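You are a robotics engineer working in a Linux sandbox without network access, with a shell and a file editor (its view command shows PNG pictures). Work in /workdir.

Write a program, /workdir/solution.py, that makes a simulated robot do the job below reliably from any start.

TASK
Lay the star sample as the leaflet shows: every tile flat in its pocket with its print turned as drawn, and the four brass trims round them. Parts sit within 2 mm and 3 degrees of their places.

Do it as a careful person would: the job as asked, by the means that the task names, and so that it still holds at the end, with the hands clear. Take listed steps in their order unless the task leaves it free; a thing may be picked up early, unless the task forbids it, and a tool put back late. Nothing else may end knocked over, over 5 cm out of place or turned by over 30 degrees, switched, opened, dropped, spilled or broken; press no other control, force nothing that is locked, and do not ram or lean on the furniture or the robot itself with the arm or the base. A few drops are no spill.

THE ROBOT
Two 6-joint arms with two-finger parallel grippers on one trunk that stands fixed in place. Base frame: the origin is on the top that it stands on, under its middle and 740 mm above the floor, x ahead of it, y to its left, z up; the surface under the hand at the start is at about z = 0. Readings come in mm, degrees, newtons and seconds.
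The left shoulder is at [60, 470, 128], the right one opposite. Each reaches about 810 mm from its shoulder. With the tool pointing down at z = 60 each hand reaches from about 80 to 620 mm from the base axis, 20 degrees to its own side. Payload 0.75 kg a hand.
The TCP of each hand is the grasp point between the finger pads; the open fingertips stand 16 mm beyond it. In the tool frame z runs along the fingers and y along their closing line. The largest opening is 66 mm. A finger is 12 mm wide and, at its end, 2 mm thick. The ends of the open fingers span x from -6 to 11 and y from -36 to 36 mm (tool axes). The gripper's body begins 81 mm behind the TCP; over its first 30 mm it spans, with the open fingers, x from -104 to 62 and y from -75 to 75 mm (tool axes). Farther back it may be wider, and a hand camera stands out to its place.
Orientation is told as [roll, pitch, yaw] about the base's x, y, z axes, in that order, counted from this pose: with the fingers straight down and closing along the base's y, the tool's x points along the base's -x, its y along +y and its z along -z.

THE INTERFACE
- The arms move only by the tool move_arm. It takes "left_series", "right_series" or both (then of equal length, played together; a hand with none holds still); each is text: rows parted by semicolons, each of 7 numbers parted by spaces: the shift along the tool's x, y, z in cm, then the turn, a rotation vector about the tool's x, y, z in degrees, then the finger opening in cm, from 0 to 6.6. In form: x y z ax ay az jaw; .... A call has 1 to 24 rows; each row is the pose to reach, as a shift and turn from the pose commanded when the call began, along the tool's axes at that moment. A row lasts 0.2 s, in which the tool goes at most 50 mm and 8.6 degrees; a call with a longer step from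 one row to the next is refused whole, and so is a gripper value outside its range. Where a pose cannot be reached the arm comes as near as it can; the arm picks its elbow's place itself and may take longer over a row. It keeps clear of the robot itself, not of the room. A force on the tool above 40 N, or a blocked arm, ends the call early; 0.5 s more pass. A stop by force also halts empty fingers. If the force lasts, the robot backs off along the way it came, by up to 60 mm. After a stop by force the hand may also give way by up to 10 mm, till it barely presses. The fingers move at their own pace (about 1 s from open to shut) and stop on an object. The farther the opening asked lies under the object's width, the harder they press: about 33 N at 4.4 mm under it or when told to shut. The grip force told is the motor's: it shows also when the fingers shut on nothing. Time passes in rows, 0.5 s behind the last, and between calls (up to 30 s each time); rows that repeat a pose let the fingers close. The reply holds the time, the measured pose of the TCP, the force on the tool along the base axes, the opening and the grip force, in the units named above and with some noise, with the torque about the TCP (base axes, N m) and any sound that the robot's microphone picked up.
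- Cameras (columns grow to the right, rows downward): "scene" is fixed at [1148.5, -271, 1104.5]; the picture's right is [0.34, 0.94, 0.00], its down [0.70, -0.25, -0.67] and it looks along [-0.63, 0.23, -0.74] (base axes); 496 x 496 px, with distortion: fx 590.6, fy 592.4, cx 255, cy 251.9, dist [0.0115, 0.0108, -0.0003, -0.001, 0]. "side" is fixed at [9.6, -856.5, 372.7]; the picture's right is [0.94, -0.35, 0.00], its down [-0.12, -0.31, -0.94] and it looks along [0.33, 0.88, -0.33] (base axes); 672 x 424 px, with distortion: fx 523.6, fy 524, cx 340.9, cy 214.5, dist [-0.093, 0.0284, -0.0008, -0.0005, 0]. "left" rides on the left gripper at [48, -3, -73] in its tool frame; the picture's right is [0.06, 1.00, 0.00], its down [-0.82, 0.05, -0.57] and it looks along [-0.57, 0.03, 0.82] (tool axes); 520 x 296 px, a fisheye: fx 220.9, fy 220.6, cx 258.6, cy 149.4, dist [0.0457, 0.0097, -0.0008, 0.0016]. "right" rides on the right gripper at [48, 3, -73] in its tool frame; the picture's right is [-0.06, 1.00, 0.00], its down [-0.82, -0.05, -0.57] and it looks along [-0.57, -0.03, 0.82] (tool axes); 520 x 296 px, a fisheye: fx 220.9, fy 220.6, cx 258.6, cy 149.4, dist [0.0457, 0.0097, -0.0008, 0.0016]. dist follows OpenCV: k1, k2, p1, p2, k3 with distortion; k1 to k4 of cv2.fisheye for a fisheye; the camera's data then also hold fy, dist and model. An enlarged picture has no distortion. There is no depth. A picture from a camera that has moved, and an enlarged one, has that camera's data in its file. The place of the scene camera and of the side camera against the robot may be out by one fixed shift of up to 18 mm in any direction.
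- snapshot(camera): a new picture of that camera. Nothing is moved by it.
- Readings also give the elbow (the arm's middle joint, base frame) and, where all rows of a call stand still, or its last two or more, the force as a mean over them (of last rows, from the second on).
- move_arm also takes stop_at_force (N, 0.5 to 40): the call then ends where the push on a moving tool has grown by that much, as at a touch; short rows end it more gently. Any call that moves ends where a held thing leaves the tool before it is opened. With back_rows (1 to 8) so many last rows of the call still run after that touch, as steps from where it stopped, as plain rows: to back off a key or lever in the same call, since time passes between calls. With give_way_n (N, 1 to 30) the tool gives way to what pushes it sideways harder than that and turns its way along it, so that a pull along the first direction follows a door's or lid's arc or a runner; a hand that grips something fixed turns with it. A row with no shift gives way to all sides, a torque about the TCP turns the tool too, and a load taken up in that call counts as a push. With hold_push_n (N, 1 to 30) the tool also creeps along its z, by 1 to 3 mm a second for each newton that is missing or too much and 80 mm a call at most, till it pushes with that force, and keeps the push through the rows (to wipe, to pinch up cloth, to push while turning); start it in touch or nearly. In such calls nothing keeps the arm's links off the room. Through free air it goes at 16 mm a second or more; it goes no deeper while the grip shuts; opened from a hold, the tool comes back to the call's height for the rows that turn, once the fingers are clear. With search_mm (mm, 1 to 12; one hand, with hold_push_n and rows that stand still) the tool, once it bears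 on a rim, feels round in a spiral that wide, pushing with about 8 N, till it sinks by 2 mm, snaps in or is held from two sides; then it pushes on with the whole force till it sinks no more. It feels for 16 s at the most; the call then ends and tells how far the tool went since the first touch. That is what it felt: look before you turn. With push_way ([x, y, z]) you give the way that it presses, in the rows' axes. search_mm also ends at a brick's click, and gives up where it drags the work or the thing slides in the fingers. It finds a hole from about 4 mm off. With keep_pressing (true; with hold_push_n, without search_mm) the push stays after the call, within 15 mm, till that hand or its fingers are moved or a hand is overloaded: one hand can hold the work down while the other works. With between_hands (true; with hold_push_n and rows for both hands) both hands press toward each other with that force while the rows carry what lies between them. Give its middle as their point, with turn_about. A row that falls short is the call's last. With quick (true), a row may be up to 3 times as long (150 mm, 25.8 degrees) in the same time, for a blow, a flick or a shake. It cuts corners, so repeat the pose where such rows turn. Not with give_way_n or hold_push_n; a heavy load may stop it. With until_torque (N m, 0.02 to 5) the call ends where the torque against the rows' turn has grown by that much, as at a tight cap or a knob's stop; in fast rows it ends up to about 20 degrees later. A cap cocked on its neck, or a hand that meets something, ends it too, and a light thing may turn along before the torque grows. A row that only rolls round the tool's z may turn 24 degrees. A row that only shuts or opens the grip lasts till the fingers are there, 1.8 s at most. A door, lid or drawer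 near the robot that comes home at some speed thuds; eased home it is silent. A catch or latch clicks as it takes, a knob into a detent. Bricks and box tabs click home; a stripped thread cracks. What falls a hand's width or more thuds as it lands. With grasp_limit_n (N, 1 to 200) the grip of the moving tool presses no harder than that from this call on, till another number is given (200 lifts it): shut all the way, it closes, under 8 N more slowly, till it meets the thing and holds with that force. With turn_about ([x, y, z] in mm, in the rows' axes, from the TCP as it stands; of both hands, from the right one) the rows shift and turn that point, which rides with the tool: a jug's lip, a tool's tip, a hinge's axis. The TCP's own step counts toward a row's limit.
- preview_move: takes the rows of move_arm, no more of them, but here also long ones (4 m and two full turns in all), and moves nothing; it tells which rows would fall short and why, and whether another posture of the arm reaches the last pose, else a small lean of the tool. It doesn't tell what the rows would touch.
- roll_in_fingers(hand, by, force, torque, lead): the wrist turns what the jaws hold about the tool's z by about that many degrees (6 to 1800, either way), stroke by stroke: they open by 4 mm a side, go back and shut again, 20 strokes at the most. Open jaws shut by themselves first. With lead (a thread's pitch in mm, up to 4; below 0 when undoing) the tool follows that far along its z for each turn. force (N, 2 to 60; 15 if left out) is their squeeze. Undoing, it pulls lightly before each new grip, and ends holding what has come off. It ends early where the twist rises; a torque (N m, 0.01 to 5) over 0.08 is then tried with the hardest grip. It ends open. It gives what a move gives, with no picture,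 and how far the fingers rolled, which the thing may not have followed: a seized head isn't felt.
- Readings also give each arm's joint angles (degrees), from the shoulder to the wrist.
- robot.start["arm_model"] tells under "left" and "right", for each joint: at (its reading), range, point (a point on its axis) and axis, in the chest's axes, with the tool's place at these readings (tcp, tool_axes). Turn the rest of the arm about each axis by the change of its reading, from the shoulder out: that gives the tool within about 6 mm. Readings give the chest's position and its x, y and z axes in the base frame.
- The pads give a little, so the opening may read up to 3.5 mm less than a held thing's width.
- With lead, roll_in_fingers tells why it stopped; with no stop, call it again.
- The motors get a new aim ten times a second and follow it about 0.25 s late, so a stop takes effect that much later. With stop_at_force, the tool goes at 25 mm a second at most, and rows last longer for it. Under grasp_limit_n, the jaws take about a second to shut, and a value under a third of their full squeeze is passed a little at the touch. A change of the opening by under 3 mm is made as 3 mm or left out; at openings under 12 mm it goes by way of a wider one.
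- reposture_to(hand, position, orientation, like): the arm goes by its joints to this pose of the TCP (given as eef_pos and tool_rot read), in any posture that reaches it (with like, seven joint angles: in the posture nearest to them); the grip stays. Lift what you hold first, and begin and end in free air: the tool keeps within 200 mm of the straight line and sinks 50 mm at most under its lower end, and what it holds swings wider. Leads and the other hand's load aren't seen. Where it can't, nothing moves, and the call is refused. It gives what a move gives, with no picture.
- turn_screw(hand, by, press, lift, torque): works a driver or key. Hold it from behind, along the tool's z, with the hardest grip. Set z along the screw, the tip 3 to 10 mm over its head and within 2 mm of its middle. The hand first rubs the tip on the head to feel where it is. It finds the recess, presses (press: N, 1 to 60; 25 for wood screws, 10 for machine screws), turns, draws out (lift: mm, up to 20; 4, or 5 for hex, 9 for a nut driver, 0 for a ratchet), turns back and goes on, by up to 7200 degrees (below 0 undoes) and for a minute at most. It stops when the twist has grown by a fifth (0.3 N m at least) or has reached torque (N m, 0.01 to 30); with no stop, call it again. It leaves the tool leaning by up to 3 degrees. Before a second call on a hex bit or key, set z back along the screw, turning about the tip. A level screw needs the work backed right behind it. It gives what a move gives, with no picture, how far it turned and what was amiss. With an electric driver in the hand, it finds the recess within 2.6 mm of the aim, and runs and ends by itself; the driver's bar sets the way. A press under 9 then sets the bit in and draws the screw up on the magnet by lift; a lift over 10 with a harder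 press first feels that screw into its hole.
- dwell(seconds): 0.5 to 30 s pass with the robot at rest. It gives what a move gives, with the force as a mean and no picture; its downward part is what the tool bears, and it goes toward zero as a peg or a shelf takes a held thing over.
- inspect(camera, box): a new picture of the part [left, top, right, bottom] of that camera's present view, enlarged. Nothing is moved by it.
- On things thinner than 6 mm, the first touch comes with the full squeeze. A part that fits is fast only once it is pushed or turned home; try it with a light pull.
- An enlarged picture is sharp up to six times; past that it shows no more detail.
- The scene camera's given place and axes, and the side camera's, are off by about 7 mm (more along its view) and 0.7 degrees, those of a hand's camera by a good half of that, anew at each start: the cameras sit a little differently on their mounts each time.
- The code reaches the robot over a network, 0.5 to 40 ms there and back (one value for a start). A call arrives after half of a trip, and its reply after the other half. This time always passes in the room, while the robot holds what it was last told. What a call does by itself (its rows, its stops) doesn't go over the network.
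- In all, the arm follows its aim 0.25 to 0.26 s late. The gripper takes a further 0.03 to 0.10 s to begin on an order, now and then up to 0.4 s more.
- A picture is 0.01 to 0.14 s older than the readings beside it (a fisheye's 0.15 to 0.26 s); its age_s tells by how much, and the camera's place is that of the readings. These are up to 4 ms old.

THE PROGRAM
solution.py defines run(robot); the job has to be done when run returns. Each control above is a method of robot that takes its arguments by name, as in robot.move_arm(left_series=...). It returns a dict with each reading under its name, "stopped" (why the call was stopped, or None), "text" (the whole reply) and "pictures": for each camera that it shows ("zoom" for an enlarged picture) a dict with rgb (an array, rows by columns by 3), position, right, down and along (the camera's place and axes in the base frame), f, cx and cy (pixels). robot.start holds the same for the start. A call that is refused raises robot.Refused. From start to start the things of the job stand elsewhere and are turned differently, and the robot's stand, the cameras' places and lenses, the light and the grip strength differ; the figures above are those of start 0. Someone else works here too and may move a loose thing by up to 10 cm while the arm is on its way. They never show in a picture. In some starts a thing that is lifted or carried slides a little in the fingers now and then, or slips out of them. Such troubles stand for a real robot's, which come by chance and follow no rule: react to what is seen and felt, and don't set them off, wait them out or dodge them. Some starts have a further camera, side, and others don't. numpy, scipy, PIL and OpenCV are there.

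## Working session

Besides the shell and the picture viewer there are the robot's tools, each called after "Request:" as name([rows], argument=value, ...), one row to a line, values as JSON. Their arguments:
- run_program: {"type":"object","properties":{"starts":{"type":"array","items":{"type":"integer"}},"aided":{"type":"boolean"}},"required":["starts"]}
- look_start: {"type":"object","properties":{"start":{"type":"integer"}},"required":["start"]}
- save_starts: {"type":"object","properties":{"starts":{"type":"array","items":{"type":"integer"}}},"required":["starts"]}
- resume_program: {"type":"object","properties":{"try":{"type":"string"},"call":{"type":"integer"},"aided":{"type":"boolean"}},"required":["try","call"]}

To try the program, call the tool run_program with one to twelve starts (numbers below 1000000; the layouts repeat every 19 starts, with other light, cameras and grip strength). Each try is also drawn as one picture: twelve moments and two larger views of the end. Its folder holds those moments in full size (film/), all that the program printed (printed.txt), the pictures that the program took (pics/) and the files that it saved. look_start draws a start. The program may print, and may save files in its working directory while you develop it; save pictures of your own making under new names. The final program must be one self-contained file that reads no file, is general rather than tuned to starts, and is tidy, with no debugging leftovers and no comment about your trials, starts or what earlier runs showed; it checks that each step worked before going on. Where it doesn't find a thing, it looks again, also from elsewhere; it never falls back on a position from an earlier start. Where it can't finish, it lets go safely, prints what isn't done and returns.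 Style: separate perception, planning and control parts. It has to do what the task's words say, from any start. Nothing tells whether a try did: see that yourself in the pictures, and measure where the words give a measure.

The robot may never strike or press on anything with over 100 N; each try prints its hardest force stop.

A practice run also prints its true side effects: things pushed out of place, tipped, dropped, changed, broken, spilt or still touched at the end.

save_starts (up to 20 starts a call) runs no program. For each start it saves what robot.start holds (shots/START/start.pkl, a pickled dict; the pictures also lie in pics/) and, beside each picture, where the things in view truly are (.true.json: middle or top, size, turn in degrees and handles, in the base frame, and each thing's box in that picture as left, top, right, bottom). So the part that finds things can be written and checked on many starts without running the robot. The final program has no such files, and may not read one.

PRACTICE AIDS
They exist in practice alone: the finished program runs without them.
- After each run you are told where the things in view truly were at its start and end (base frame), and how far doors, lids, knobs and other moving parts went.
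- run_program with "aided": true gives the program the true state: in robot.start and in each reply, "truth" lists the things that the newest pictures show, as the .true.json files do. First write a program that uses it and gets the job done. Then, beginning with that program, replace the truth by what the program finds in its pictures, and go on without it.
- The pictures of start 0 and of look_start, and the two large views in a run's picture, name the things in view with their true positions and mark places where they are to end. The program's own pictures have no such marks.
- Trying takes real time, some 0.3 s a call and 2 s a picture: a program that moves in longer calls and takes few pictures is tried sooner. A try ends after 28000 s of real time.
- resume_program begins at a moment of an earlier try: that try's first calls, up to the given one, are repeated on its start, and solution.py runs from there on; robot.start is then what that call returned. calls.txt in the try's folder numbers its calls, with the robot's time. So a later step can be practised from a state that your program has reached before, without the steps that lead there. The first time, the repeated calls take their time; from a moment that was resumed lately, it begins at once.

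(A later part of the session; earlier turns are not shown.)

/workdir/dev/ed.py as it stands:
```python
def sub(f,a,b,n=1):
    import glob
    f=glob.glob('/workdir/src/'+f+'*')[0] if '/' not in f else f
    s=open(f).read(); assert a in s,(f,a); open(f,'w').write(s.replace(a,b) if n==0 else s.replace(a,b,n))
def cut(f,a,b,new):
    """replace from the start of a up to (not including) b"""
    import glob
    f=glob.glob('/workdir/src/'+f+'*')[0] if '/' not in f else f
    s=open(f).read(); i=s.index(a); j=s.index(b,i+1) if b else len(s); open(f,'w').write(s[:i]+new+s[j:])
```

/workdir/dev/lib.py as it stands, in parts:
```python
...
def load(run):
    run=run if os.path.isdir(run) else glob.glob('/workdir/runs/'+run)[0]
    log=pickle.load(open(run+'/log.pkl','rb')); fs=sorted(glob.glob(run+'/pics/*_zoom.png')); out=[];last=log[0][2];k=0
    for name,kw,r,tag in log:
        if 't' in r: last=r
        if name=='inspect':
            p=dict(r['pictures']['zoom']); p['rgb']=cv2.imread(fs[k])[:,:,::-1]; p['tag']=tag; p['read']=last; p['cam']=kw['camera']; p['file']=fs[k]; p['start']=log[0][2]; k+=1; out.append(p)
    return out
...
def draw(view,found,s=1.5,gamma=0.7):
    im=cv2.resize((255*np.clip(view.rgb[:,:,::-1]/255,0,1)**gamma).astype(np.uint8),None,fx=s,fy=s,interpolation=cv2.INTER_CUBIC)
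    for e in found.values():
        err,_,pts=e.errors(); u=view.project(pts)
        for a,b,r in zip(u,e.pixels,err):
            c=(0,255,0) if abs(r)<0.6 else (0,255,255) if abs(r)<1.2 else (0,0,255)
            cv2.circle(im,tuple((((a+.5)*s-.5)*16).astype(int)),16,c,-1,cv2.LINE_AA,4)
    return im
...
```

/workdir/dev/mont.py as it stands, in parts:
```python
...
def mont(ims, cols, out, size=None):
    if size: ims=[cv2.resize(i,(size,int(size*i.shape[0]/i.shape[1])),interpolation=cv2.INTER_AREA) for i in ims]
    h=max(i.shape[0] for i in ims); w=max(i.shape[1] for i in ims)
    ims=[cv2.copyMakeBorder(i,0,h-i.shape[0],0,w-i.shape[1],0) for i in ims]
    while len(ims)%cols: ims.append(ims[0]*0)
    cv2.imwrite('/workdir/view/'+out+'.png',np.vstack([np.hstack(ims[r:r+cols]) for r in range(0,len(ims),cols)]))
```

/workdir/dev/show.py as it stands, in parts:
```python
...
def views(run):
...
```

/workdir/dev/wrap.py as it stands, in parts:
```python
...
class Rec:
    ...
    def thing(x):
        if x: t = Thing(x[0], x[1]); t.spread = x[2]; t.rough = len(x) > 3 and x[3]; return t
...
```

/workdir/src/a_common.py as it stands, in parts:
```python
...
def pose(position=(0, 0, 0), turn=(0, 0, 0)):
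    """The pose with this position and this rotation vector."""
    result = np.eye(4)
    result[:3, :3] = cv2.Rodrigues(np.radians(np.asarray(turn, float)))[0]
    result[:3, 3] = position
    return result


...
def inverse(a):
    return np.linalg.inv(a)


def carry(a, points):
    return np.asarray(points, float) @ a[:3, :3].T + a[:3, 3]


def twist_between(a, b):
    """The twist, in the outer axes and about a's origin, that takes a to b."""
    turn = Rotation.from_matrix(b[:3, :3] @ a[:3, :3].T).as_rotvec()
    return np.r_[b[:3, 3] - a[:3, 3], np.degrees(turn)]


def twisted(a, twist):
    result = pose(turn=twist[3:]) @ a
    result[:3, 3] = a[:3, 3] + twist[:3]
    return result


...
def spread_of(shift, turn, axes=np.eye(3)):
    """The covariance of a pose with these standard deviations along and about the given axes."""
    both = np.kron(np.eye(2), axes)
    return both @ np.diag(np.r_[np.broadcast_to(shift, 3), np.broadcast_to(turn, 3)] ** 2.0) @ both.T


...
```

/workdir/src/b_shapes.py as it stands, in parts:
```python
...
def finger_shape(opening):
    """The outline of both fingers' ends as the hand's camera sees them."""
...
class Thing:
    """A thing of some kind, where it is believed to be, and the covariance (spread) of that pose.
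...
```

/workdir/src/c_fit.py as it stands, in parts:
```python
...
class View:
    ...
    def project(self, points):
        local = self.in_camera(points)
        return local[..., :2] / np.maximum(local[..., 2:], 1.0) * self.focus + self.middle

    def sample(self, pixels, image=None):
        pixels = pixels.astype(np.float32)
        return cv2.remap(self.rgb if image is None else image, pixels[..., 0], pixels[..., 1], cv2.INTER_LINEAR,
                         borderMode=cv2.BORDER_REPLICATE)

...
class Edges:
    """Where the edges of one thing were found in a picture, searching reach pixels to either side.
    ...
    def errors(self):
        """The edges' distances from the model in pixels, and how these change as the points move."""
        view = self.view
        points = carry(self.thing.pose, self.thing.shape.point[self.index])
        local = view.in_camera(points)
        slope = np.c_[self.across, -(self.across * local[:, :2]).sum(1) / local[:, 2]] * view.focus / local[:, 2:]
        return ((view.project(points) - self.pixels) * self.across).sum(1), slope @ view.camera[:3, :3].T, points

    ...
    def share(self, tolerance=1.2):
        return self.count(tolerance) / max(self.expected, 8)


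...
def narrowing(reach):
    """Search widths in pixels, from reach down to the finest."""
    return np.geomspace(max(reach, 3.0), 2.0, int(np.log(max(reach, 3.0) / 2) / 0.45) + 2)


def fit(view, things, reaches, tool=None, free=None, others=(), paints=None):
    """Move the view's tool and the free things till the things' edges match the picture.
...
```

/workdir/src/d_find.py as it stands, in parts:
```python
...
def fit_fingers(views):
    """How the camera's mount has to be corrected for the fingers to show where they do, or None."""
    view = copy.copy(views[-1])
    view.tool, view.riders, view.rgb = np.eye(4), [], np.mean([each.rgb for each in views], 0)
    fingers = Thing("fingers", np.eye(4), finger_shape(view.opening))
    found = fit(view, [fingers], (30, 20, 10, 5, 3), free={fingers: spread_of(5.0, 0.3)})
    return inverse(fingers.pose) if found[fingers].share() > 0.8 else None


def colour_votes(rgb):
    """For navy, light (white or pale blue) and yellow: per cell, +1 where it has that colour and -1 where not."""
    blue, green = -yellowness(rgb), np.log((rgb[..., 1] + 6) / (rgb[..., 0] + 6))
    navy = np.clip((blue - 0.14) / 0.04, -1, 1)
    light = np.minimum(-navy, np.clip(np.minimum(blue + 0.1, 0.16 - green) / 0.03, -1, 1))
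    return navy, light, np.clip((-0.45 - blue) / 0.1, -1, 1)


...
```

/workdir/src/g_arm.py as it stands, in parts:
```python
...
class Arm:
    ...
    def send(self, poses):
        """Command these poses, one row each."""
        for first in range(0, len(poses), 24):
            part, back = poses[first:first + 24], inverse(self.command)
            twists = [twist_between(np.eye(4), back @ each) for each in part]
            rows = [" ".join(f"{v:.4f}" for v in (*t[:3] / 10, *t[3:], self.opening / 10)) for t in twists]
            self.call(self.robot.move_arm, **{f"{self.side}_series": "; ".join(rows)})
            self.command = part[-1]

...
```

```bash
cd /workdir/runs; cat 023_start3/dbg.txt; echo; cat 023_start6/dbg.txt; cat ../dev/show.py; sed -n '/\[431/,/\[640/p' 023_start10/dbg.txt | cut -c1-210 | grep -v '  miss' 
```

```text
[13 p3 t28] survey the fingers could not be made out
[25 p7 t52] survey the fingers could not be made out
[37 p11 t75] survey the fingers could not be made out
[49 p15 t99] survey the fingers could not be made out

[17 p4 t40] survey row 3 steps farther than a row can; nothing moved
[33 p9 t78] survey row 3 steps farther than a row can; nothing moved
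[49 p14 t116] survey row 3 steps farther than a row can; nothing moved
[65 p19 t153] survey row 3 steps farther than a row can; nothing moved
from lib import *
def views(run):
    run=run if os.path.isdir(run) else glob.glob('/workdir/runs/'+run)[0]
    log=pickle.load(open(run+'/log.pkl','rb')); fs=sorted(glob.glob(run+'/pics/*_zoom.png'),key=lambda f:int(os.path.basename(f).split('_')[0])); F=pickle.load(open(run+'/fits.pkl','rb'))
    ps=[r['pictures']['zoom'] for n,k,r,t in log if n=='inspect']
    def get(n,which=-1,before=False):
        p=dict(ps[n]); p['rgb']=cv2.imread(fs[n])[:,:,::-1]; f=[x for x in F if x['n']==n and not(x['things'] and x['things'][0][0]=='fingers')]
        if not f: return View(p,np.eye(4),np.eye(4),66),[]
        return View(p,f[which]['mount'],f[which]['before' if before else 'tool'],f[which]['opening'],f[which]['white']),[x for x in f if x['things']]
    return get,len(ps)
def picture(get,n,s=1.0,raw=False):
    v,f=get(n); im=draw(v,{},s)
    for x in ([] if raw else f[-2:] if len(f)<6 else f):
        v.tool=x['tool']
        for kind,P,c,e in x['things']:
            t=Thing(kind,P); sh=t.shape; Q=carry(P,sh.point); sight=unit(v.camera[:3,3]-Q)@P[:3,:3]; use=((sh.first*sight).sum(1)>sh.grazing)!=((sh.second*sight).sum(1)>sh.grazing); use&=v.in_camera(Q)[:,2]>10
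            col=dict(centre=(0,0,255),point=(0,255,0),corner=(255,0,255),trim=(255,255,0),grid=(0,255,255)).get(kind)
            for a in v.project(Q[use]):
                if np.abs(a).max()<2000: cv2.circle(im,tuple((((a+.5)*s-.5)*16).astype(int)),10,col,-1,cv2.LINE_AA,4)
    cv2.putText(im,str(n),(5,20),0,0.7,(0,0,255),2); return im
if __name__=='__main__':
    get,N=views(sys.argv[1]); ns=sys.argv[2:]
    mont([picture(get,int(n.strip('r')),raw='r' in n) for n in ns],min(len(ns),3 if len(ns)!=4 else 2),'a')
[431 p179 t627]    study [285.   412.01] 7332/0.95/2 7216/0.97/2 6847/0.78/0 6695/0.77/1 6663/0.53/0 6570/0.72/0 (array([288.68, 410.81,  18.71]), np.float64(-8.6), array([ 0., -0.,  1.]))
[431 p179 t627] STAND UP right [ 418.85 -409.25    6.27] 0 0 7.0 to [156.4   14.52   0.  ]
[434 p180 t636]    end part 0.92 seen [-0.12 -2.92  0.83  0.   -0.   -0.11] -> [ 0.03 -2.67  0.07] z -0.1 tilt 0.2
[436 p181 t638]    above part 0.99 seen [-0.28  0.54 -0.21 -0.01  0.13 -0.13] -> [-0.12  0.41 -0.15] z 0.1 tilt 0.1
[441 p183 t643]    gripped 17.1 [-14.82   9.    16.46] [0.7  0.5  0.87 0.4  0.5  0.6 ] [0.2 0.2 0. ]
[443 p184 t646]    lifted held 0.78 seen [-0.01  0.06  0.62 -0.   -0.18 -0.02] -> [-0.03  0.05  0.12 -0.05]
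[446 p185 t655]    meeting held 0.88 seen [ 0.06 -0.09 -0.15 -0.01  0.08 -0.1 ] -> [ 0.01 -0.08 -0.04  0.03] grid 0.80 [ 0.79 -1.53  0.07 -0.29]
[448 p186 t660]    taker grid 0.93 [ 2.71 -0.4   1.26  0.55]
[455 p189 t666]    gripped 11.2 [-17.03   0.    24.76] [1.51 0.5  1.51 0.4  1.04 0.6 ] [1.5 0.  0.9]
[461 p190 t679]    passed held 0.99 seen [-0.17 -0.07 -1.16 -0.03 -0.17  0.59] -> [-0.2  -0.03 -0.71 -0.35]
[472 p192 t705]    study [157.1   10.18] 6528/0.99/2 6200/0.88/1 6178/0.85/0 6115/0.83/0 5548/0.71/1 5052/0.41/0 (array([157.38,  13.46,   8.14]), np.float64(89.5), array([ 0.01, -0.  ,  1.  ]))
[472 p192 t705] left the trim of step 6 at (114, -0) mm from the grid's middle from [157.38  13.51  -0.86] yaw 180 lean 18 gap 7.0 shift 0 slot yaw 90
[474 p193 t710]    end part 1.00 seen [-1.14 -2.33  3.89  0.66 -0.01 -0.06] -> [-1.01 -1.72  0.5 ] z -4.7 tilt 2.1
[476 p194 t712]    above part 1.00 seen [ 0.37 -0.76  0.76 -1.04  0.01  0.03] -> [ 0.29 -0.25  1.  ] z -1.5 tilt 1.0
[483 p197 t718]    gripped 11.1 [-0.47 -0.   27.66] [0.8  0.5  1.06 0.4  0.83 0.6 ] [ 0.2  0.1 -0.1]
[485 p198 t721]    lifted held 0.79 seen [ 0.28 -0.05 -0.9  -0.01  0.01  0.08] -> [ 0.03 -0.03 -0.1   0.04]
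[488 p199 t730]    over held 0.99 seen [ 0.26 -0.01 -1.32 -0.01 -0.02  0.11] -> [-0.02  0.04 -0.52 -0.38] grid 0.88 [-0.18 -0.69  1.1   0.1 ]
[501 p204 t751]    misfit [0.29 0.45] [-0.06 -0.29  0.39  0.   -0.    0.08] grid 0.98 [ 0.32 -0.7   0.42 -0.28]
[501 p204 t751] left the trim of step 6 at (-114, 0) mm from the grid's middle from [318.18 349.4    8.26] yaw 180 lean 0 gap 7.0 shift 0 slot yaw -90
[504 p205 t760]    end part 1.00 seen [ 0.8  -1.06  0.17  0.    0.74 -0.04] -> [ 0.71 -0.98  0.02] z 6.2 tilt 1.0
[506 p206 t763]    above part 0.99 seen [ 0.46  0.91  0.56 -0.   -0.52 -0.13] -> [0.2  0.71 0.73] z 7.8 tilt 0.6
[511 p208 t768]    gripped 11.1 [ 2.56  0.   26.64] [0.77 0.5  0.94 0.4  0.52 0.6 ] [0.5 0.2 0.5]
[513 p209 t770]    lifted held 0.99 seen [-0.31  0.34  0.08  0.03  0.02  0.08] -> [-0.    0.29 -0.04 -0.  ]
[515 p210 t775]    over held 0.65 seen [-0.01  0.14 -0.25  0.03 -0.03 -0.06] -> [ 0.02  0.1  -0.04  0.01] grid 0.83 [-0.07  0.04 -0.92  0.32]
[521 p213 t779] held 0.56159552426025
[521 p213 t779] MISHAP the part cannot be made out in the fingers
[534 p215 t806]    study [317.87 349.65] 6748/0.88/2 6742/0.88/2 6413/0.74/0 6253/0.77/0 6092/0.78/1 5858/0.66/0 (array([318.13, 350.1 ,  17.62]), np.float64(179.7), array([0., 0., 1.]))
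[534 p215 t806] FOUND ('trim', array([318.13, 350.1 ,  17.62]), 180, 0)
[534 p215 t806] left the trim of step 6 at (-114, 0) mm from the grid's middle from [318.13 350.1    8.62] yaw 180 lean 10 gap 7.0 shift 0 slot yaw -90
[536 p216 t811]    end part 1.00 seen [ 0.46 -1.14  0.69  0.    0.7  -0.1 ] -> [ 0.44 -1.01  0.22] z 7.6 tilt 0.6
[538 p217 t814]    above part 0.99 seen [ 0.23  0.5   0.05 -0.   -0.16 -0.13] -> [0.06 0.39 0.2 ] z 8.0 tilt 0.5
[545 p220 t820]    gripped 11.1 [ 1.13 -0.   26.48] [0.79 0.5  0.87 0.4  0.58 0.6 ] [-1.2  1.2  0.5]
[547 p221 t822]    lifted held 0.98 seen [-0.33  0.34  0.18  0.03  0.04  0.04] -> [0.   0.28 0.   0.03]
[549 p222 t826]    over held 0.72 seen [ 0.72 -0.04 -3.67  0.02  0.47  0.04] -> [ 0.12  0.1  -0.3   0.14] grid 0.84 [ 0.06  0.64 -1.75  0.21]
[562 p228 t840]    misfit [0.14 0.47] [ 0.07 -0.33 -0.08  0.   -0.04  0.06] grid 0.93 [-0.79 -0.22 -0.23 -0.07]
[562 p228 t840] right the trim of step 6 at (-0, -114) mm from the grid's middle from [ 350.45 -324.88   11.14] yaw 180 lean 0 gap 7.0 shift 0 slot yaw -0
[565 p229 t847]    end part 0.86 seen [ 0.14 -1.7   1.57 -0.    0.16 -0.05] -> [ 0.18 -1.47  0.53] z 11.5 tilt 0.1
[567 p230 t849]    above part 0.95 seen [ 0.1  -0.27  0.12  0.01 -0.37 -0.13] -> [ 0.14 -0.22  0.23] z 11.8 tilt 0.1
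[572 p232 t854]    gripped 11.1 [ 2.86 -0.   27.28] [0.81 0.5  1.03 0.4  0.59 0.6 ] [-0.4 -1.2  0.5]
[574 p233 t856]    lifted held 0.78 seen [ 0.    0.07  0.34  0.01 -0.14 -0.06] -> [-0.02  0.06  0.06 -0.02]
[576 p234 t859]    over held 0.99 seen [ 0.09  0.03  0.39  0.01 -0.01  0.05] -> [0.04 0.03 0.17 0.09] grid 0.88 [-0.25 -0.88 -0.8   0.01]
[589 p240 t874]    misfit [0.86 0.9 ] [ 0.21 -0.72  0.95  0.   -0.15  0.08] grid 0.92 [-1.   -1.65  0.6  -0.05]
[589 p240 t874] ASIDE left trim [288.69 410.81   9.71] to [156.4   14.52   0.  ]
[592 p241 t884]    end part 1.00 seen [ 2.66 -0.73 -0.67  0.06  0.39 -0.22] -> [ 2.09 -0.57 -0.52] z 5.1 tilt 1.9
[594 p242 t886]    above part 0.95 seen [ 0.57  0.14  0.33 -0.13 -0.83 -0.07] -> [0.28 0.09 0.76] z 7.3 tilt 1.3
[599 p244 t891]    gripped 11.1 [-0.07  0.   26.13] [0.76 0.5  0.88 0.4  0.57 0.6 ] [-1.9  0.5  0.2]
[601 p245 t894]    lifted held 0.98 seen [-0.15  0.27 -0.13  0.02 -0.11  0.01] -> [-0.    0.21 -0.11 -0.08]
[610 p247 t912]    study [157.82  11.14] 6374/1.00/2 5980/0.88/1 5978/0.83/0 5827/0.82/0 4796/0.38/0 4767/0.38/0 (array([156.9 ,  14.33,   8.71]), np.float64(-90.0), array([-0.,  0.,  1.]))
[610 p247 t912] ASIDE left trim [156.9   14.35  -0.29] to [156.4   14.52   0.  ]
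[612 p248 t921]    end part 0.78 seen [-0.56 -0.98  0.41 -0.08  0.    0.03] -> [-0.48 -0.64 -0.18] z -1.9 tilt 0.7
[614 p249 t923]    above part 0.84 seen [-0.06 -0.    0.07 -0.22 -0.   -0.02] -> [-0.05  0.01  0.01] z -1.9 tilt 0.7
[619 p251 t928]    gripped 11.1 [ 2.71  0.   27.21] [0.86 0.5  1.18 0.4  0.88 0.6 ] [ 0.4 -0.5 -0.4]
[621 p252 t930] held 0.5931933631313125
[621 p252 t930] MISHAP the part cannot be made out in the fingers
[633 p254 t948]    study [157.32  15.2 ] 6286/0.99/2 6264/0.98/2 5942/0.82/0 5720/0.81/0 4809/0.38/0 4612/0.37/0 (array([157.42,  16.03,   8.9 ]), np.float64(-90.0), array([-0., -0.,  1.]))
[633 p254 t948] FOUND ('trim', array([157.42,  16.03,   8.9 ]), -90, 0)
[633 p254 t948] ASIDE right trim [157.42  16.03  -0.1 ] to [156.4   14.52   0.  ]
[636 p255 t961]    end part 1.00 seen [-1.56 -0.69  2.61 -0.54 -0.   -0.06] -> [-1.44  0.19 -0.12] z -0.5 tilt 0.2
[638 p256 t963]    above part 0.99 seen [-0.77 -0.18  0.2  -0.11 -0.   -0.05] -> [-0.5  -0.05  0.08] z -0.6 tilt 0.2
```

```bash
cd /workdir/dev; python3 show.py '023_start3' r0 r1 r2 r3; cat > t7.py <<'E'
from show import *
run='/workdir/runs/023_start3'
F=pickle.load(open(run+'/fits.pkl','rb'))
for f in F:
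    if f['things'] and f['things'][0][0]=='fingers': print(f['side'],f['opening'],twist_between(np.eye(4),f['things'][0][1]),f['things'][0][2:], f['things'][0][2]/f['things'][0][3])
for r in sorted(glob.glob('/workdir/runs/0[12]*')):
    try: F=pickle.load(open(r+'/fits.pkl','rb'))
    except: continue
    print(r[-11:],['%.2f/%d'%(f['things'][0][2]/f['things'][0][3],f['things'][0][3]) for f in F if f['things'] and f['things'][0][0]=='fingers'])
E
python3 t7.py; grep -n 'Refus\|farther' -B2 ../runs/023_start6/calls.txt | head -20; sed -n 1,22p ../runs/023_start6/calls.txt | cut -c1-250
```

```text
left 65.9 [ 4.66  2.43  0.47 -0.    0.   -0.01] (np.float64(35.583047116207695), 101) 0.3523073971901752
left 65.9 [ 4.48  2.58  0.78  0.    0.   -0.02] (np.float64(33.273990603879284), 102) 0.32621559415567924
left 65.9 [ 4.79  2.32  0.2  -0.    0.   -0.01] (np.float64(34.207046082249626), 101) 0.33868362457672896
left 65.9 [ 4.7   2.39  0.35 -0.    0.   -0.01] (np.float64(34.21936752328064), 101) 0.33880561904238254
/010_start9 ['1.00/102']
/011_start9 ['0.99/102', '1.00/101']
/012_start9 []
/013_start9 []
/014_start1 []
/015_start9 []
/016_start9 []
/017_start2 ['1.00/99', '0.99/98', '1.00/98', '1.00/98']
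/018_start2 ['1.00/99', '1.00/96']
/019_start1 ['1.00/102', '1.00/102']
019_start10 ['1.00/99', '1.00/102']
019_start13 ['1.00/102', '1.00/101']
/019_start3 ['0.96/94', '1.00/102']
020_start13 []
021_start13 []
/022_start1 []
023_start10 ['0.99/99', '0.82/102']
/023_start3 ['0.35/101', '0.33/102', '0.34/101', '0.34/101']
/023_start5 ['1.00/100', '0.98/101']
/023_start6 ['1.00/102', '1.00/102', '1.00/102', '1.00/102']
1 1.0 s reposture_to
2 1.8 s reposture_to
3 5.1 s move_arm
4 8.5 s move_arm
5 12.8 s move_arm
6 12.8 s inspect
7 15.4 s move_arm
8 15.4 s inspect
9 19.8 s move_arm
10 19.8 s inspect
11 25.2 s move_arm
12 28.6 s move_arm
13 28.6 s inspect
14 30.7 s move_arm
15 35.9 s move_arm
16 40.2 s move_arm
17 40.2 s inspect
18 41.2 s reposture_to
19 42.0 s reposture_to
20 46.1 s move_arm
21 50.7 s move_arm
22 50.7 s inspect
```

View /workdir/dev/view/a.png

```text
The path /workdir/dev/view/a.png does not exist. Please provide a valid path.
```

```bash
cd /workdir/dev; cat mont.py; ls /workdir/view /workdir/dev/*.png 2>/dev/null | head
```

```text
import sys, cv2, numpy as np
def mont(ims, cols, out, size=None):
    if size: ims=[cv2.resize(i,(size,int(size*i.shape[0]/i.shape[1])),interpolation=cv2.INTER_AREA) for i in ims]
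    h=max(i.shape[0] for i in ims); w=max(i.shape[1] for i in ims)
    ims=[cv2.copyMakeBorder(i,0,h-i.shape[0],0,w-i.shape[1],0) for i in ims]
    while len(ims)%cols: ims.append(ims[0]*0)
    cv2.imwrite('/workdir/view/'+out+'.png',np.vstack([np.hstack(ims[r:r+cols]) for r in range(0,len(ims),cols)]))
/workdir/view:
a.png
b.png
c1.png
c2.png
f1.png
g1.png
g2.png
m1.png
m2.png
```

View /workdir/view/a.png

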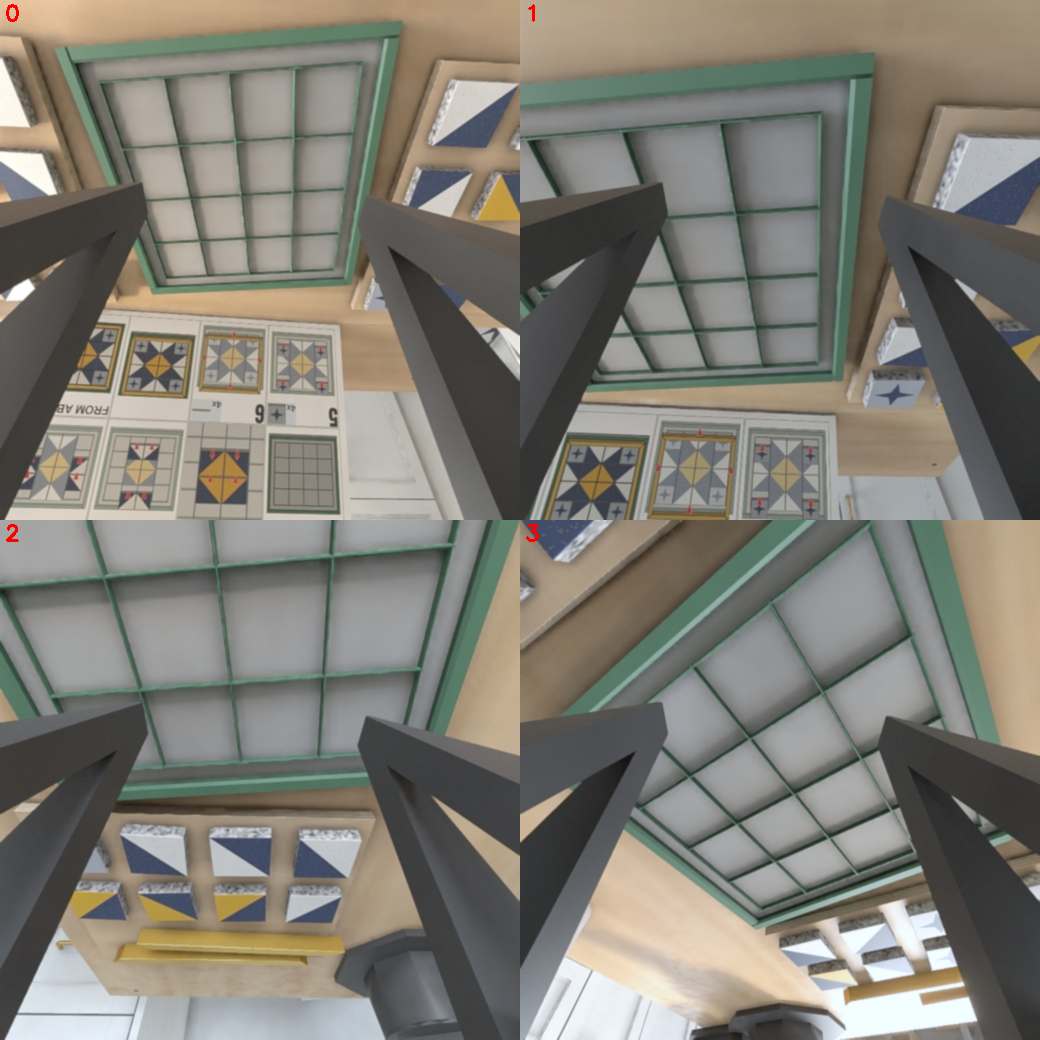

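```bash
cd /workdir/dev; cat > t8.py <<'E'
from show import *
def finger_sets():
    for run in sorted(glob.glob('/workdir/runs/0[12]*')):
        try: F=pickle.load(open(run+'/fits.pkl','rb'))
        except: continue
        get,N=views(run); seen=set()
        for f in F:
            if f['things'] and f['things'][0][0]=='fingers' and f['side'] not in seen:
                seen.add(f['side']); n=f['n']
                vs=[get(k,0)[0] for k in range(n-3,n+1)]
                yield run[-11:],f['side'],vs
if __name__=='__main__':
  ims=[]
  for run,side,vs in finger_sets():
    view=copy.copy(vs[-1]); view.tool,view.riders,view.rgb=np.eye(4),[],np.mean([e.rgb for e in vs],0)
    out=[]
    for reaches,sp in (((30,20,10,5,3),5.0),(narrowing(40),5.0),(narrowing(40),10.0)):
        fg=Thing('fingers',np.eye(4),finger_shape(view.opening)); f=fit(view,[fg],reaches,free={fg:spread_of(sp,0.3)})
        out.append('%.2f %s'%(f[fg].share(),fg.position))
        if '023_start3' in run or '023_start10' in run and side=='right': ims.append(draw(view,f,1.0))
    print(run,side,out)
  mont(ims,3,'a')
E
python3 t8.py
```

```text
/010_start9 left ['0.91 [-0.43 -0.07  6.24]', '0.91 [-0.42 -0.07  6.24]', '0.89 [-0.42 -0.07  6.31]']
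/011_start9 left ['0.88 [-0.43 -0.28  6.24]', '0.88 [-0.41 -0.29  6.25]', '0.89 [-0.41 -0.28  6.32]']
/011_start9 right ['1.00 [1.81 4.12 1.75]', '1.00 [1.81 4.12 1.75]', '1.00 [1.81 4.12 1.76]']
/017_start2 left ['1.00 [ 3.01 -2.33 -6.47]', '1.00 [ 3.01 -2.33 -6.47]', '1.00 [ 3.02 -2.33 -6.51]']
/018_start2 left ['1.00 [ 0.    0.   -0.01]', '1.00 [ 0.    0.   -0.01]', '1.00 [ 0.    0.   -0.01]']
/018_start2 right ['1.00 [ 0.01  0.   -0.01]', '1.00 [ 0.01  0.   -0.02]', '1.00 [ 0.01  0.   -0.02]']
/019_start1 left ['1.00 [ 1.05 -1.01  1.12]', '1.00 [ 1.05 -1.01  1.11]', '1.00 [ 1.05 -1.01  1.12]']
/019_start1 right ['1.00 [1.53 2.62 2.88]', '1.00 [1.53 2.62 2.88]', '1.00 [1.53 2.63 2.9 ]']
019_start10 left ['0.99 [ 7.    1.11 -2.38]', '0.99 [ 6.99  1.11 -2.39]', '0.99 [ 7.01  1.11 -2.4 ]']
019_start10 right ['0.78 [-0.94 -1.08  0.91]', '0.76 [-0.87 -1.11  1.01]', '0.77 [-0.93 -1.08  1.18]']
019_start13 left ['1.00 [ 0.66 -1.39  3.38]', '1.00 [ 0.66 -1.4   3.38]', '1.00 [ 0.66 -1.4   3.41]']
019_start13 right ['1.00 [ 1.19 -1.87 -2.7 ]', '1.00 [ 1.19 -1.87 -2.7 ]', '1.00 [ 1.2  -1.87 -2.72]']
/019_start3 left ['0.32 [4.23 3.09 1.23]', '0.33 [ 6.13  2.41 -0.29]', '0.97 [ 9.32 -1.14 -8.66]']
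/019_start3 right ['1.00 [-1.87 -3.34  3.02]', '1.00 [-1.87 -3.34  3.02]', '1.00 [-1.87 -3.35  3.05]']
023_start10 left ['0.99 [ 6.87  0.85 -2.21]', '0.99 [ 6.87  0.85 -2.21]', '0.99 [ 6.89  0.85 -2.22]']
023_start10 right ['0.82 [-1.27 -1.04  0.7 ]', '0.77 [-1.21 -1.06  0.81]', '0.77 [-1.24 -1.05  0.91]']
/023_start3 left ['0.35 [4.66 2.43 0.47]', '0.36 [5.89 2.42 0.5 ]', '0.97 [ 9.36 -1.43 -8.53]']
/023_start5 left ['1.00 [ 3.2  -1.8  -2.33]', '1.00 [ 3.21 -1.8  -2.33]', '1.00 [ 3.21 -1.8  -2.35]']
/023_start5 right ['0.98 [ 0.11 -2.83 -0.1 ]', '0.98 [ 0.11 -2.83 -0.1 ]', '0.98 [ 0.11 -2.84 -0.09]']
/023_start6 left ['1.00 [-3.6   1.42  0.35]', '1.00 [-3.6   1.42  0.35]', '1.00 [-3.6   1.42  0.36]']
```

View /workdir/view/a.png

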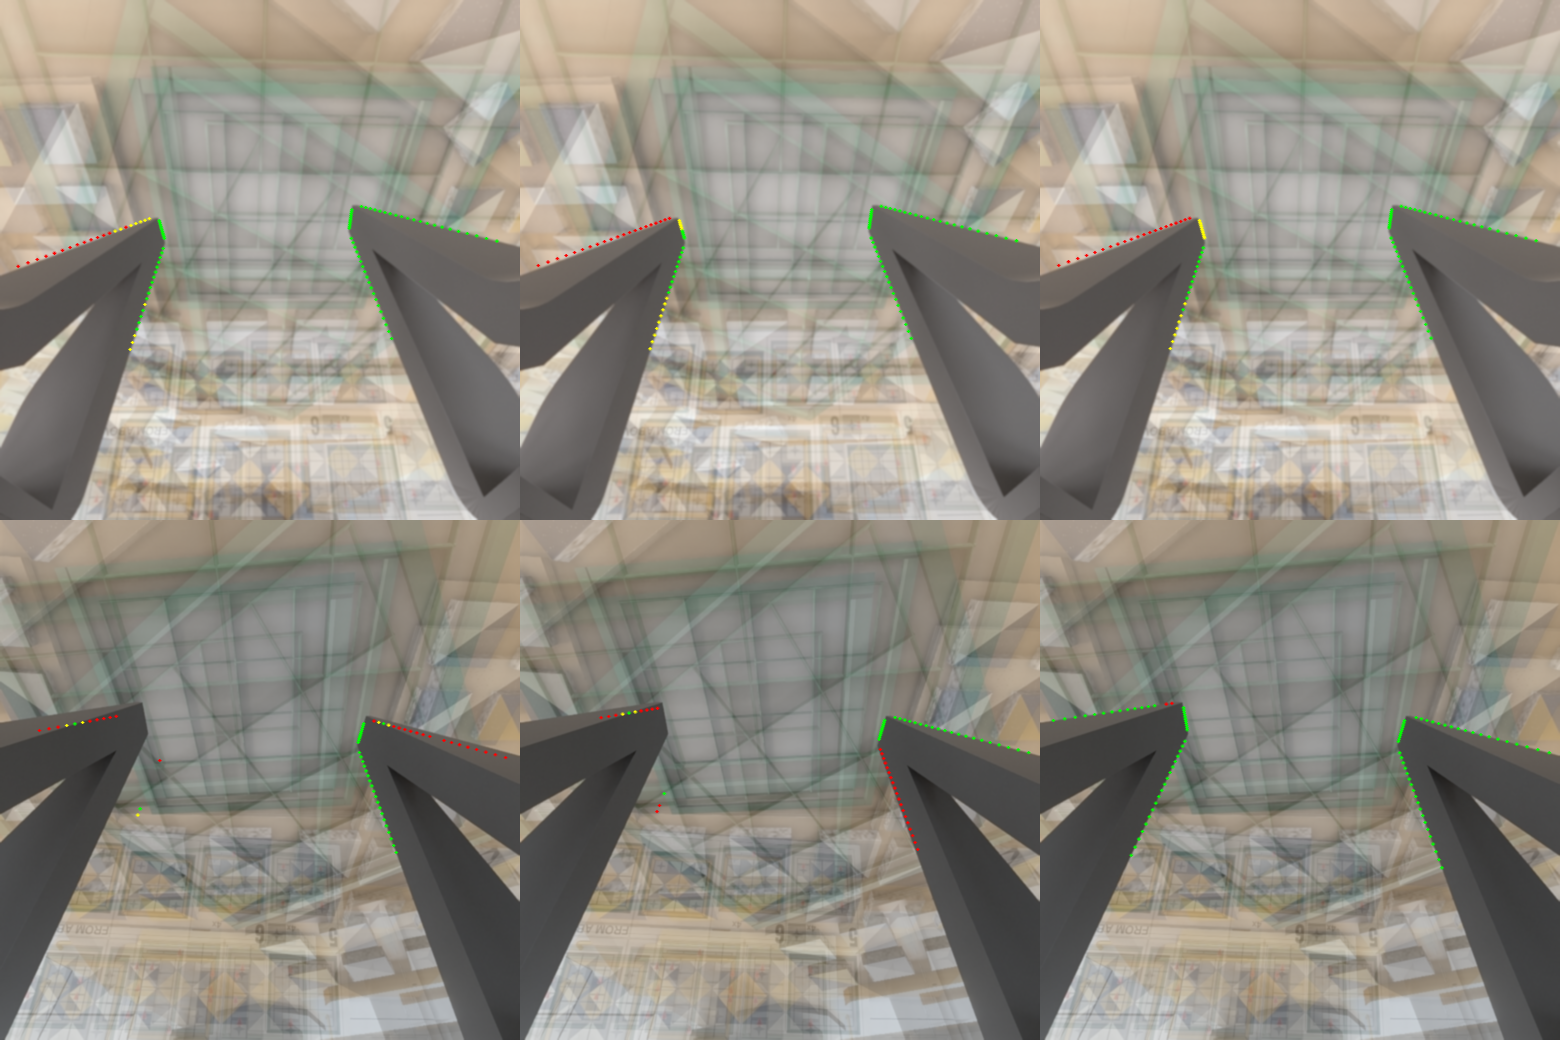

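```bash
cd /workdir/dev; cat > t9.py <<'E'
from t8 import *
for run,side,vs in finger_sets():
    view=copy.copy(vs[-1]); view.tool,view.riders,view.rgb=np.eye(4),[],np.mean([e.rgb for e in vs],0)
    out=[]
    for d in (0,8,-8):
        fg=Thing('fingers',pose(d*view.mount[:3,2]),finger_shape(view.opening)); f=fit(view,[fg],narrowing(35),free={fg:spread_of(14,0.85)})
        out.append('%.2f'%f[fg].share())
    print(run,side,out,twist_between(np.eye(4),fg.pose), 'rms %.2f'%np.sqrt(np.mean(f[fg].errors()[0]**2)))
E
python3 t9.py; cat > t10.py <<'E'
from show import *
run='/workdir/runs/023_start6'
log=pickle.load(open(run+'/log.pkl','rb'))
for i,(n,k,r,t) in enumerate(log[:20]):
    print(i,n,list(k)[:1],r.get('right_eef_pos'),r.get('right_tool_rot'),r.get('right_joint angles'))
F=pickle.load(open(run+'/fits.pkl','rb'))
print([ (f['n'],f['things'][0][1][:3,3]) for f in F if f['things'] and f['things'][0][0]=='grid'][:8])
E
python3 t10.py
```

```text
/010_start9 left ['1.00', '1.00', '1.00'] [-0.4  -0.06  6.3   0.02  0.25  0.04] rms 0.40
/011_start9 left ['0.97', '0.97', '0.97'] [-0.4  -0.28  6.31  0.04  0.24  0.01] rms 0.42
/011_start9 right ['1.00', '1.00', '1.00'] [ 1.82  4.13  1.76 -0.06  0.08  0.08] rms 0.12
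/017_start2 left ['1.00', '1.00', '1.00'] [ 3.03 -2.31 -6.52 -0.14  0.1   0.21] rms 0.07
/018_start2 left ['1.00', '1.00', '1.00'] [ 0.01  0.   -0.01 -0.    0.03  0.01] rms 0.07
/018_start2 right ['1.00', '1.00', '1.00'] [ 0.01 -0.02 -0.01 -0.1   0.07 -0.04] rms 0.09
/019_start1 left ['1.00', '1.00', '1.00'] [ 1.06 -1.    1.12  0.09  0.01 -0.01] rms 0.12
/019_start1 right ['1.00', '1.00', '1.00'] [ 1.54  2.57  2.89 -0.13  0.04 -0.13] rms 0.16
019_start10 left ['1.00', '1.00', '1.00'] [ 7.06  1.15 -2.41  0.04  0.25  0.22] rms 0.25
019_start10 right ['1.00', '1.00', '1.00'] [-1.1  -1.13  0.77  0.28  0.1  -0.45] rms 0.13
019_start13 left ['1.00', '1.00', '1.00'] [ 0.66 -1.38  3.41  0.18  0.22 -0.12] rms 0.14
019_start13 right ['1.00', '1.00', '1.00'] [ 1.2  -1.86 -2.74 -0.14 -0.11  0.2 ] rms 0.12
/019_start3 left ['0.97', '0.97', '0.97'] [ 9.33 -1.14 -8.66 -0.04  0.08  0.06] rms 0.47
/019_start3 right ['1.00', '1.00', '1.00'] [-1.86 -3.38  3.04  0.03  0.07 -0.21] rms 0.10
023_start10 left ['1.00', '1.00', '1.00'] [ 6.93  0.9  -2.23  0.06  0.26  0.17] rms 0.25
023_start10 right ['1.00', '1.00', '1.00'] [-1.41 -1.09  0.58  0.27  0.08 -0.43] rms 0.12
/023_start3 left ['0.97', '0.36', '0.97'] [ 9.38 -1.43 -8.53 -0.07  0.13  0.09] rms 0.47
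/023_start5 left ['1.00', '1.00', '1.00'] [ 3.22 -1.74 -2.35  0.24  0.12 -0.01] rms 0.13
/023_start5 right ['1.00', '1.00', '1.00'] [ 0.14 -2.83 -0.1   0.02  0.28  0.02] rms 0.18
/023_start6 left ['1.00', '1.00', '1.00'] [-3.61  1.44  0.34 -0.02 -0.04  0.13] rms 0.09
0 start [] [329.8, -125.9, 261.8] [-1.0, 0.8, 0.3] [51.9, 18.0, 0.0, 59.2, 0.0, 104.1, 51.6]
1 reposture_to ['hand'] [329.9, -125.5, 261.7] [-0.9, 0.8, 0.3] [51.9, 18.0, 0.0, 59.3, 0.1, 104.0, 51.6]
2 reposture_to ['hand'] [331.2, -124.6, 257.3] [-0.5, 0.3, 0.0] [51.9, 17.6, 0.0, 60.6, 0.0, 102.3, 51.9]
3 move_arm ['left_series'] [331.0, -124.8, 257.4] [-0.5, 0.2, 0.0] [51.9, 17.5, 0.0, 60.7, -0.1, 102.3, 51.9]
4 move_arm ['right_series'] [229.3, -400.0, 230.7] [0.0, -0.2, 0.0] [22.5, -33.7, 0.0, 119.9, 0.0, 93.6, 22.5]
5 move_arm ['left_series'] [229.3, -400.1, 230.6] [0.0, -0.2, 0.0] [22.5, -33.7, 0.0, 119.9, -0.1, 93.6, 22.5]
6 inspect ['camera'] None None None
7 move_arm ['left_series'] [229.3, -400.1, 230.5] [0.0, -0.2, 0.0] [22.5, -33.7, 0.0, 119.9, -0.1, 93.6, 22.5]
8 inspect ['camera'] None None None
9 move_arm ['left_series'] [229.2, -400.1, 230.5] [0.0, -0.2, 0.0] [22.5, -33.7, 0.0, 120.0, -0.1, 93.6, 22.5]
10 inspect ['camera'] None None None
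11 move_arm ['left_series'] [229.2, -400.1, 230.4] [0.0, -0.2, 0.0] [22.5, -33.7, 0.0, 120.0, -0.1, 93.5, 22.5]
12 move_arm ['left_series'] [229.2, -400.1, 230.4] [0.0, -0.3, 0.0] [22.5, -33.7, 0.0, 120.0, -0.1, 93.5, 22.5]
13 inspect ['camera'] None None None
14 move_arm ['left_series'] [229.2, -400.1, 230.4] [0.0, -0.3, 0.0] [22.5, -33.7, 0.0, 120.0, -0.1, 93.5, 22.5]
15 move_arm ['left_series'] [229.2, -400.1, 230.4] [0.0, -0.3, 0.0] [22.5, -33.7, 0.0, 120.0, -0.1, 93.5, 22.5]
16 move_arm ['right_series'] [231.0, -30.7, 231.8] [0.2, 0.0, 0.1] [68.7, 23.8, 0.0, 56.0, 0.1, 100.0, 68.5]
17 inspect ['camera'] None None None
18 reposture_to ['hand'] [231.1, -30.5, 231.8] [0.3, 0.0, 0.1] [68.7, 23.8, 0.0, 56.0, 0.2, 99.9, 68.5]
19 reposture_to ['hand'] [231.1, -30.5, 231.8] [0.3, 0.0, 0.1] [68.7, 23.8, 0.0, 56.0, 0.2, 99.9, 68.5]
[(0, array([306.,  36.,   0.])), (0, array([306.,  36.,   0.])), (1, array([308.21,  37.87,   0.  ])), (2, array([308.21,  37.87,   0.  ])), (3, array([308.21,  37.87,   0.  ])), (4, array([324.,  57.,   0.])), (4, array([324.,  57.,   0.])), (5, array([303.,  33.,   0.]))]
```

```bash
cd /workdir/dev; cat > e1.py <<'E'
from ed import *
cut('d_','    fingers = Thing("fingers", np.eye(4)','def colour_votes','''    found = []
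    for depth in (0.0, -8.0, 8.0):
        fingers = Thing("fingers", pose(depth * view.mount[:3, 2]), finger_shape(view.opening))
        found.append(fit(view, [fingers], narrowing(35), free={fingers: spread_of(14.0, 0.85)})[fingers])
    best = max(found, key=Edges.share)
    return inverse(best.thing.pose) if best.share() > 0.75 else None


''')
cut('g_','        """Command these poses, one row each."""','            twists = [','''        """Command these poses, one row each or as many as the step to it needs."""
        steps = []
        for before, after in zip([self.command, *poses], poses):
            step = twist_between(before, after)
            count = int(max(np.linalg.norm(step[:3]) / 49, np.linalg.norm(step[3:]) / 8.4)) + 1
            steps += [twisted(before, step * (k + 1) / count) for k in range(count)]
        for first in range(0, len(steps), 24):
            part, back = steps[first:first + 24], inverse(self.command)
''')
E
python3 e1.py; cat > st.py <<'E'
import pickle,sys,glob,base64,numpy as np
np.set_printoptions(precision=1,suppress=True)
run=glob.glob('/workdir/runs/'+sys.argv[1])[0]; S=pickle.load(open(run+'/states.pkl','rb'))
print(list(S))
for k in sys.argv[2:]:
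    d=pickle.loads(S[int(k)]); print(k,[(x[0],x[1][:3,3].round(1).tolist(),round(np.degrees(np.arctan2(x[1][1,0],x[1][0,0]))),x[3]) for x in d['loose']])
    open('state.py','w').write('STATE = %r\n'%base64.b64encode(S[int(k)]).decode())
E
python3 st.py 023_start10 562 589 610; grep -c . ../runs/023_start10/dbg.txt
```

```text
[33, 57, 81, 102, 130, 158, 179, 203, 228, 247, 267, 293, 313, 335, 356, 382, 402, 472, 501, 534, 562, 589, 610, 633, 655, 677, 699, 719, 743, 765, 785, 805, 827, 847, 867, 887]
562 [('trim', [288.7, 410.8, 9.7], -9, False), ('trim', [350.4, -324.9, 11.1], -178, False), ('corner', [396.8, 91.2, 14.0], 0, False), ('point', [350.8, -73.2, 14.6], 179, False)]
589 [('trim', [288.7, 410.8, 9.7], -9, False), ('corner', [396.8, 91.2, 14.0], 0, False), ('point', [350.8, -73.2, 14.6], 179, False)]
610 [('corner', [396.8, 91.2, 14.0], 0, False), ('point', [350.8, -73.2, 14.6], 179, False), ('trim', [156.9, 14.4, -0.3], -90, False)]
431
```

```bash
cd /workdir/dev; grep -B4 MISHAP ../runs/023_start5/dbg.txt | cut -c1-200; python3 show.py 023_start10 r213 r252 r222 213 252 222
```

```text
[522 p220 t743]       miss [ -0.21  -0.74 -13.13  -0.06   0.21  -0.2 ] held 0.60 seen [ 0.12 -0.27 -0.75 -0.02  0.12 -0.02] -> [ 0.06 -0.24 -0.2   0.04] grid 0.83 [-0.31 -0.27  0.87  0.02]
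[524 p221 t745]       miss [-0.35  0.87 -0.08  0.23 -0.02 -0.2 ] held 0.62 seen [ 0.08 -0.19 -1.69 -0.03 -0.23 -0.09] -> [ 0.05 -0.26 -0.2   0.04] grid 0.83 [-0.59 -0.05 -0.22  0.14]
[525 p222 t745]       miss [-0.15  4.24 -2.65  0.24 -0.01 -0.26] held 0.62 seen [ 0.07 -0.23 -1.41 -0.04 -0.29 -0.1 ] -> [ 0.05 -0.27 -0.2   0.03] grid 0.80 [0.02 0.21 0.08 0.06]
[527 p223 t747] held 0.5676795854284195
[527 p223 t747] MISHAP the part cannot be made out in the fingers
```

View /workdir/view/a.png

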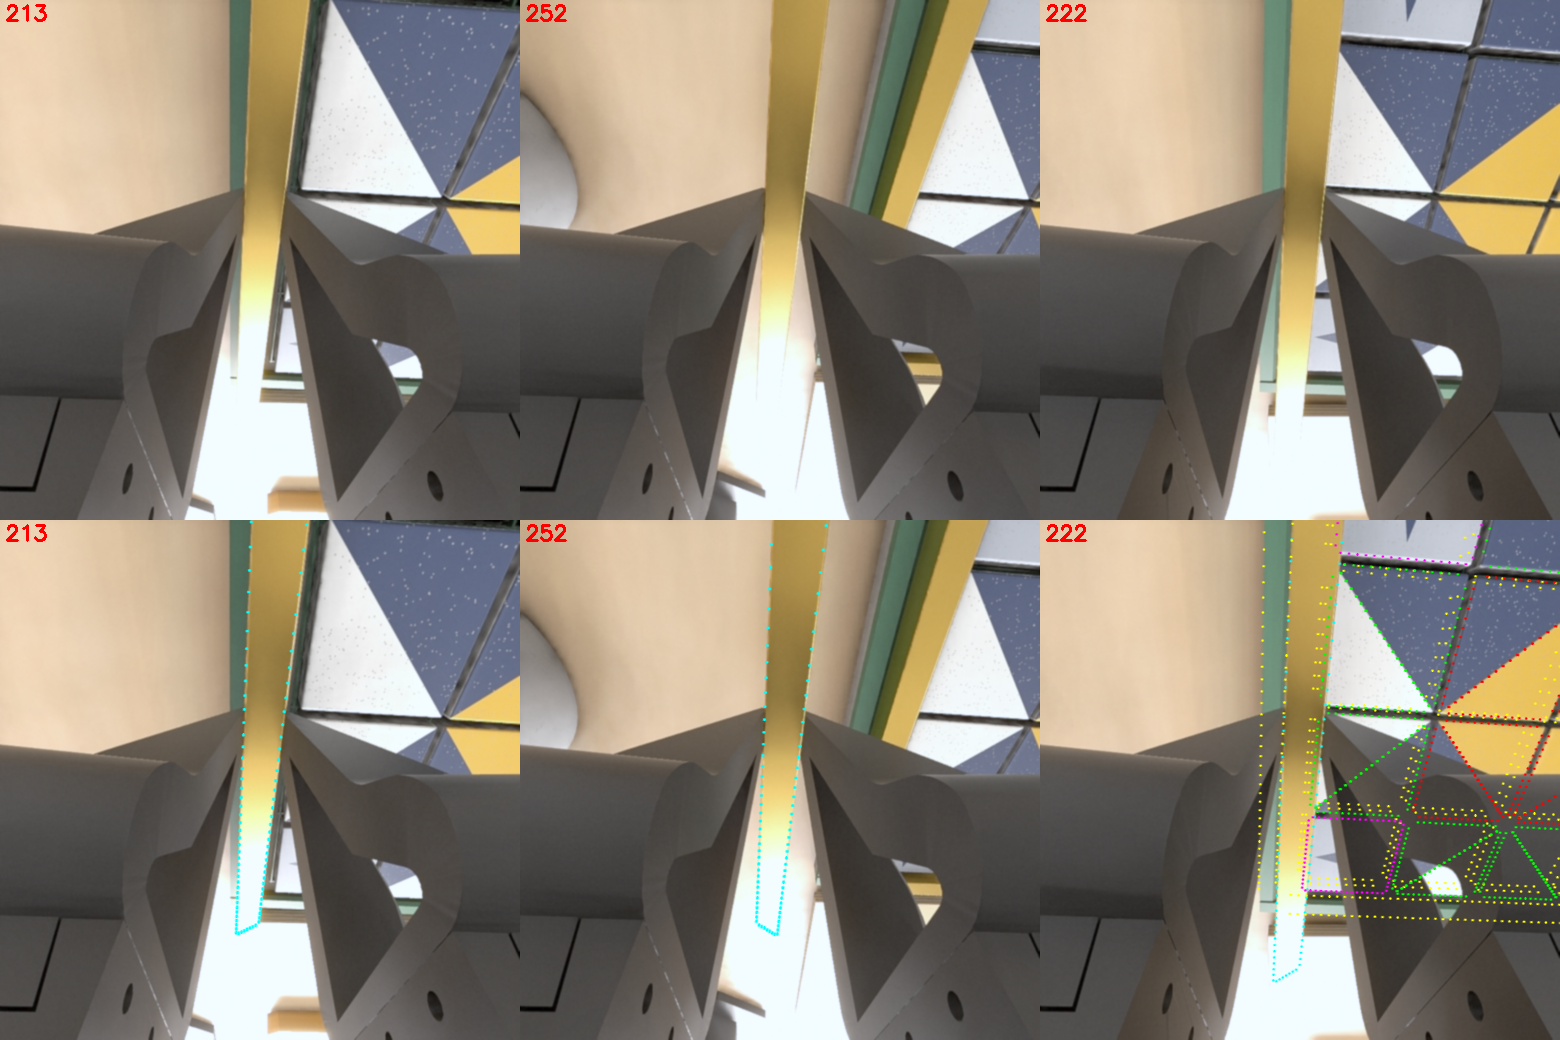

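```bash
cd /workdir/dev; cat > t11.py <<'E'
from show import *
for run,ns in (('023_start10',(213,252,222)),('023_start5',(223,))):
  get,N=views(run)
  for n in ns:
    v,f=get(n); x=[x for x in f if x['things'][0][0]=='trim'][0]; v.tool=x['tool']; P=x['things'][0][1]
    pts=carry(P,[(u,0,18) for u in np.arange(-110,111,10)]); px=v.project(pts); ok=((px>0)&(px<520)).all(1)
    print(n,x['white'],' '.join('%d/%d/%d'%tuple(c) for c in v.sample(px[ok][None])[0]))
E
python3 t11.py
```

```text
213 [1.07 1.01 0.92] 238/253/275 238/252/275 237/252/275 238/252/276 238/253/275 238/252/275 237/253/261 238/253/196 238/248/144 238/212/102 228/182/84 176/138/61 135/104/44 123/94/39 133/101/41 157/119/47
252 [1.07 1.01 0.92] 149/113/45 124/94/37 114/87/35 115/89/36 150/116/50 200/160/72 231/186/87 238/218/116 238/248/159 238/253/208 238/253/265 238/253/275 238/252/275 238/252/275 238/252/275 237/252/275
222 [1.07 1.01 0.92] 238/253/275 238/253/275 238/253/275 237/252/274 238/252/223 238/252/167 238/221/120 237/193/92 217/173/79 192/153/66 146/112/47 106/81/32 120/91/35 155/118/47 169/130/51 176/136/54
223 [1.02 1.   0.98] 250/254/260 249/253/260 249/253/260 249/253/259 249/253/260 249/253/232 250/254/190 250/242/152 250/218/118 227/184/89 192/155/72 142/110/49 109/85/36 103/79/32 106/81/31 133/101/40 156/120/48
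```

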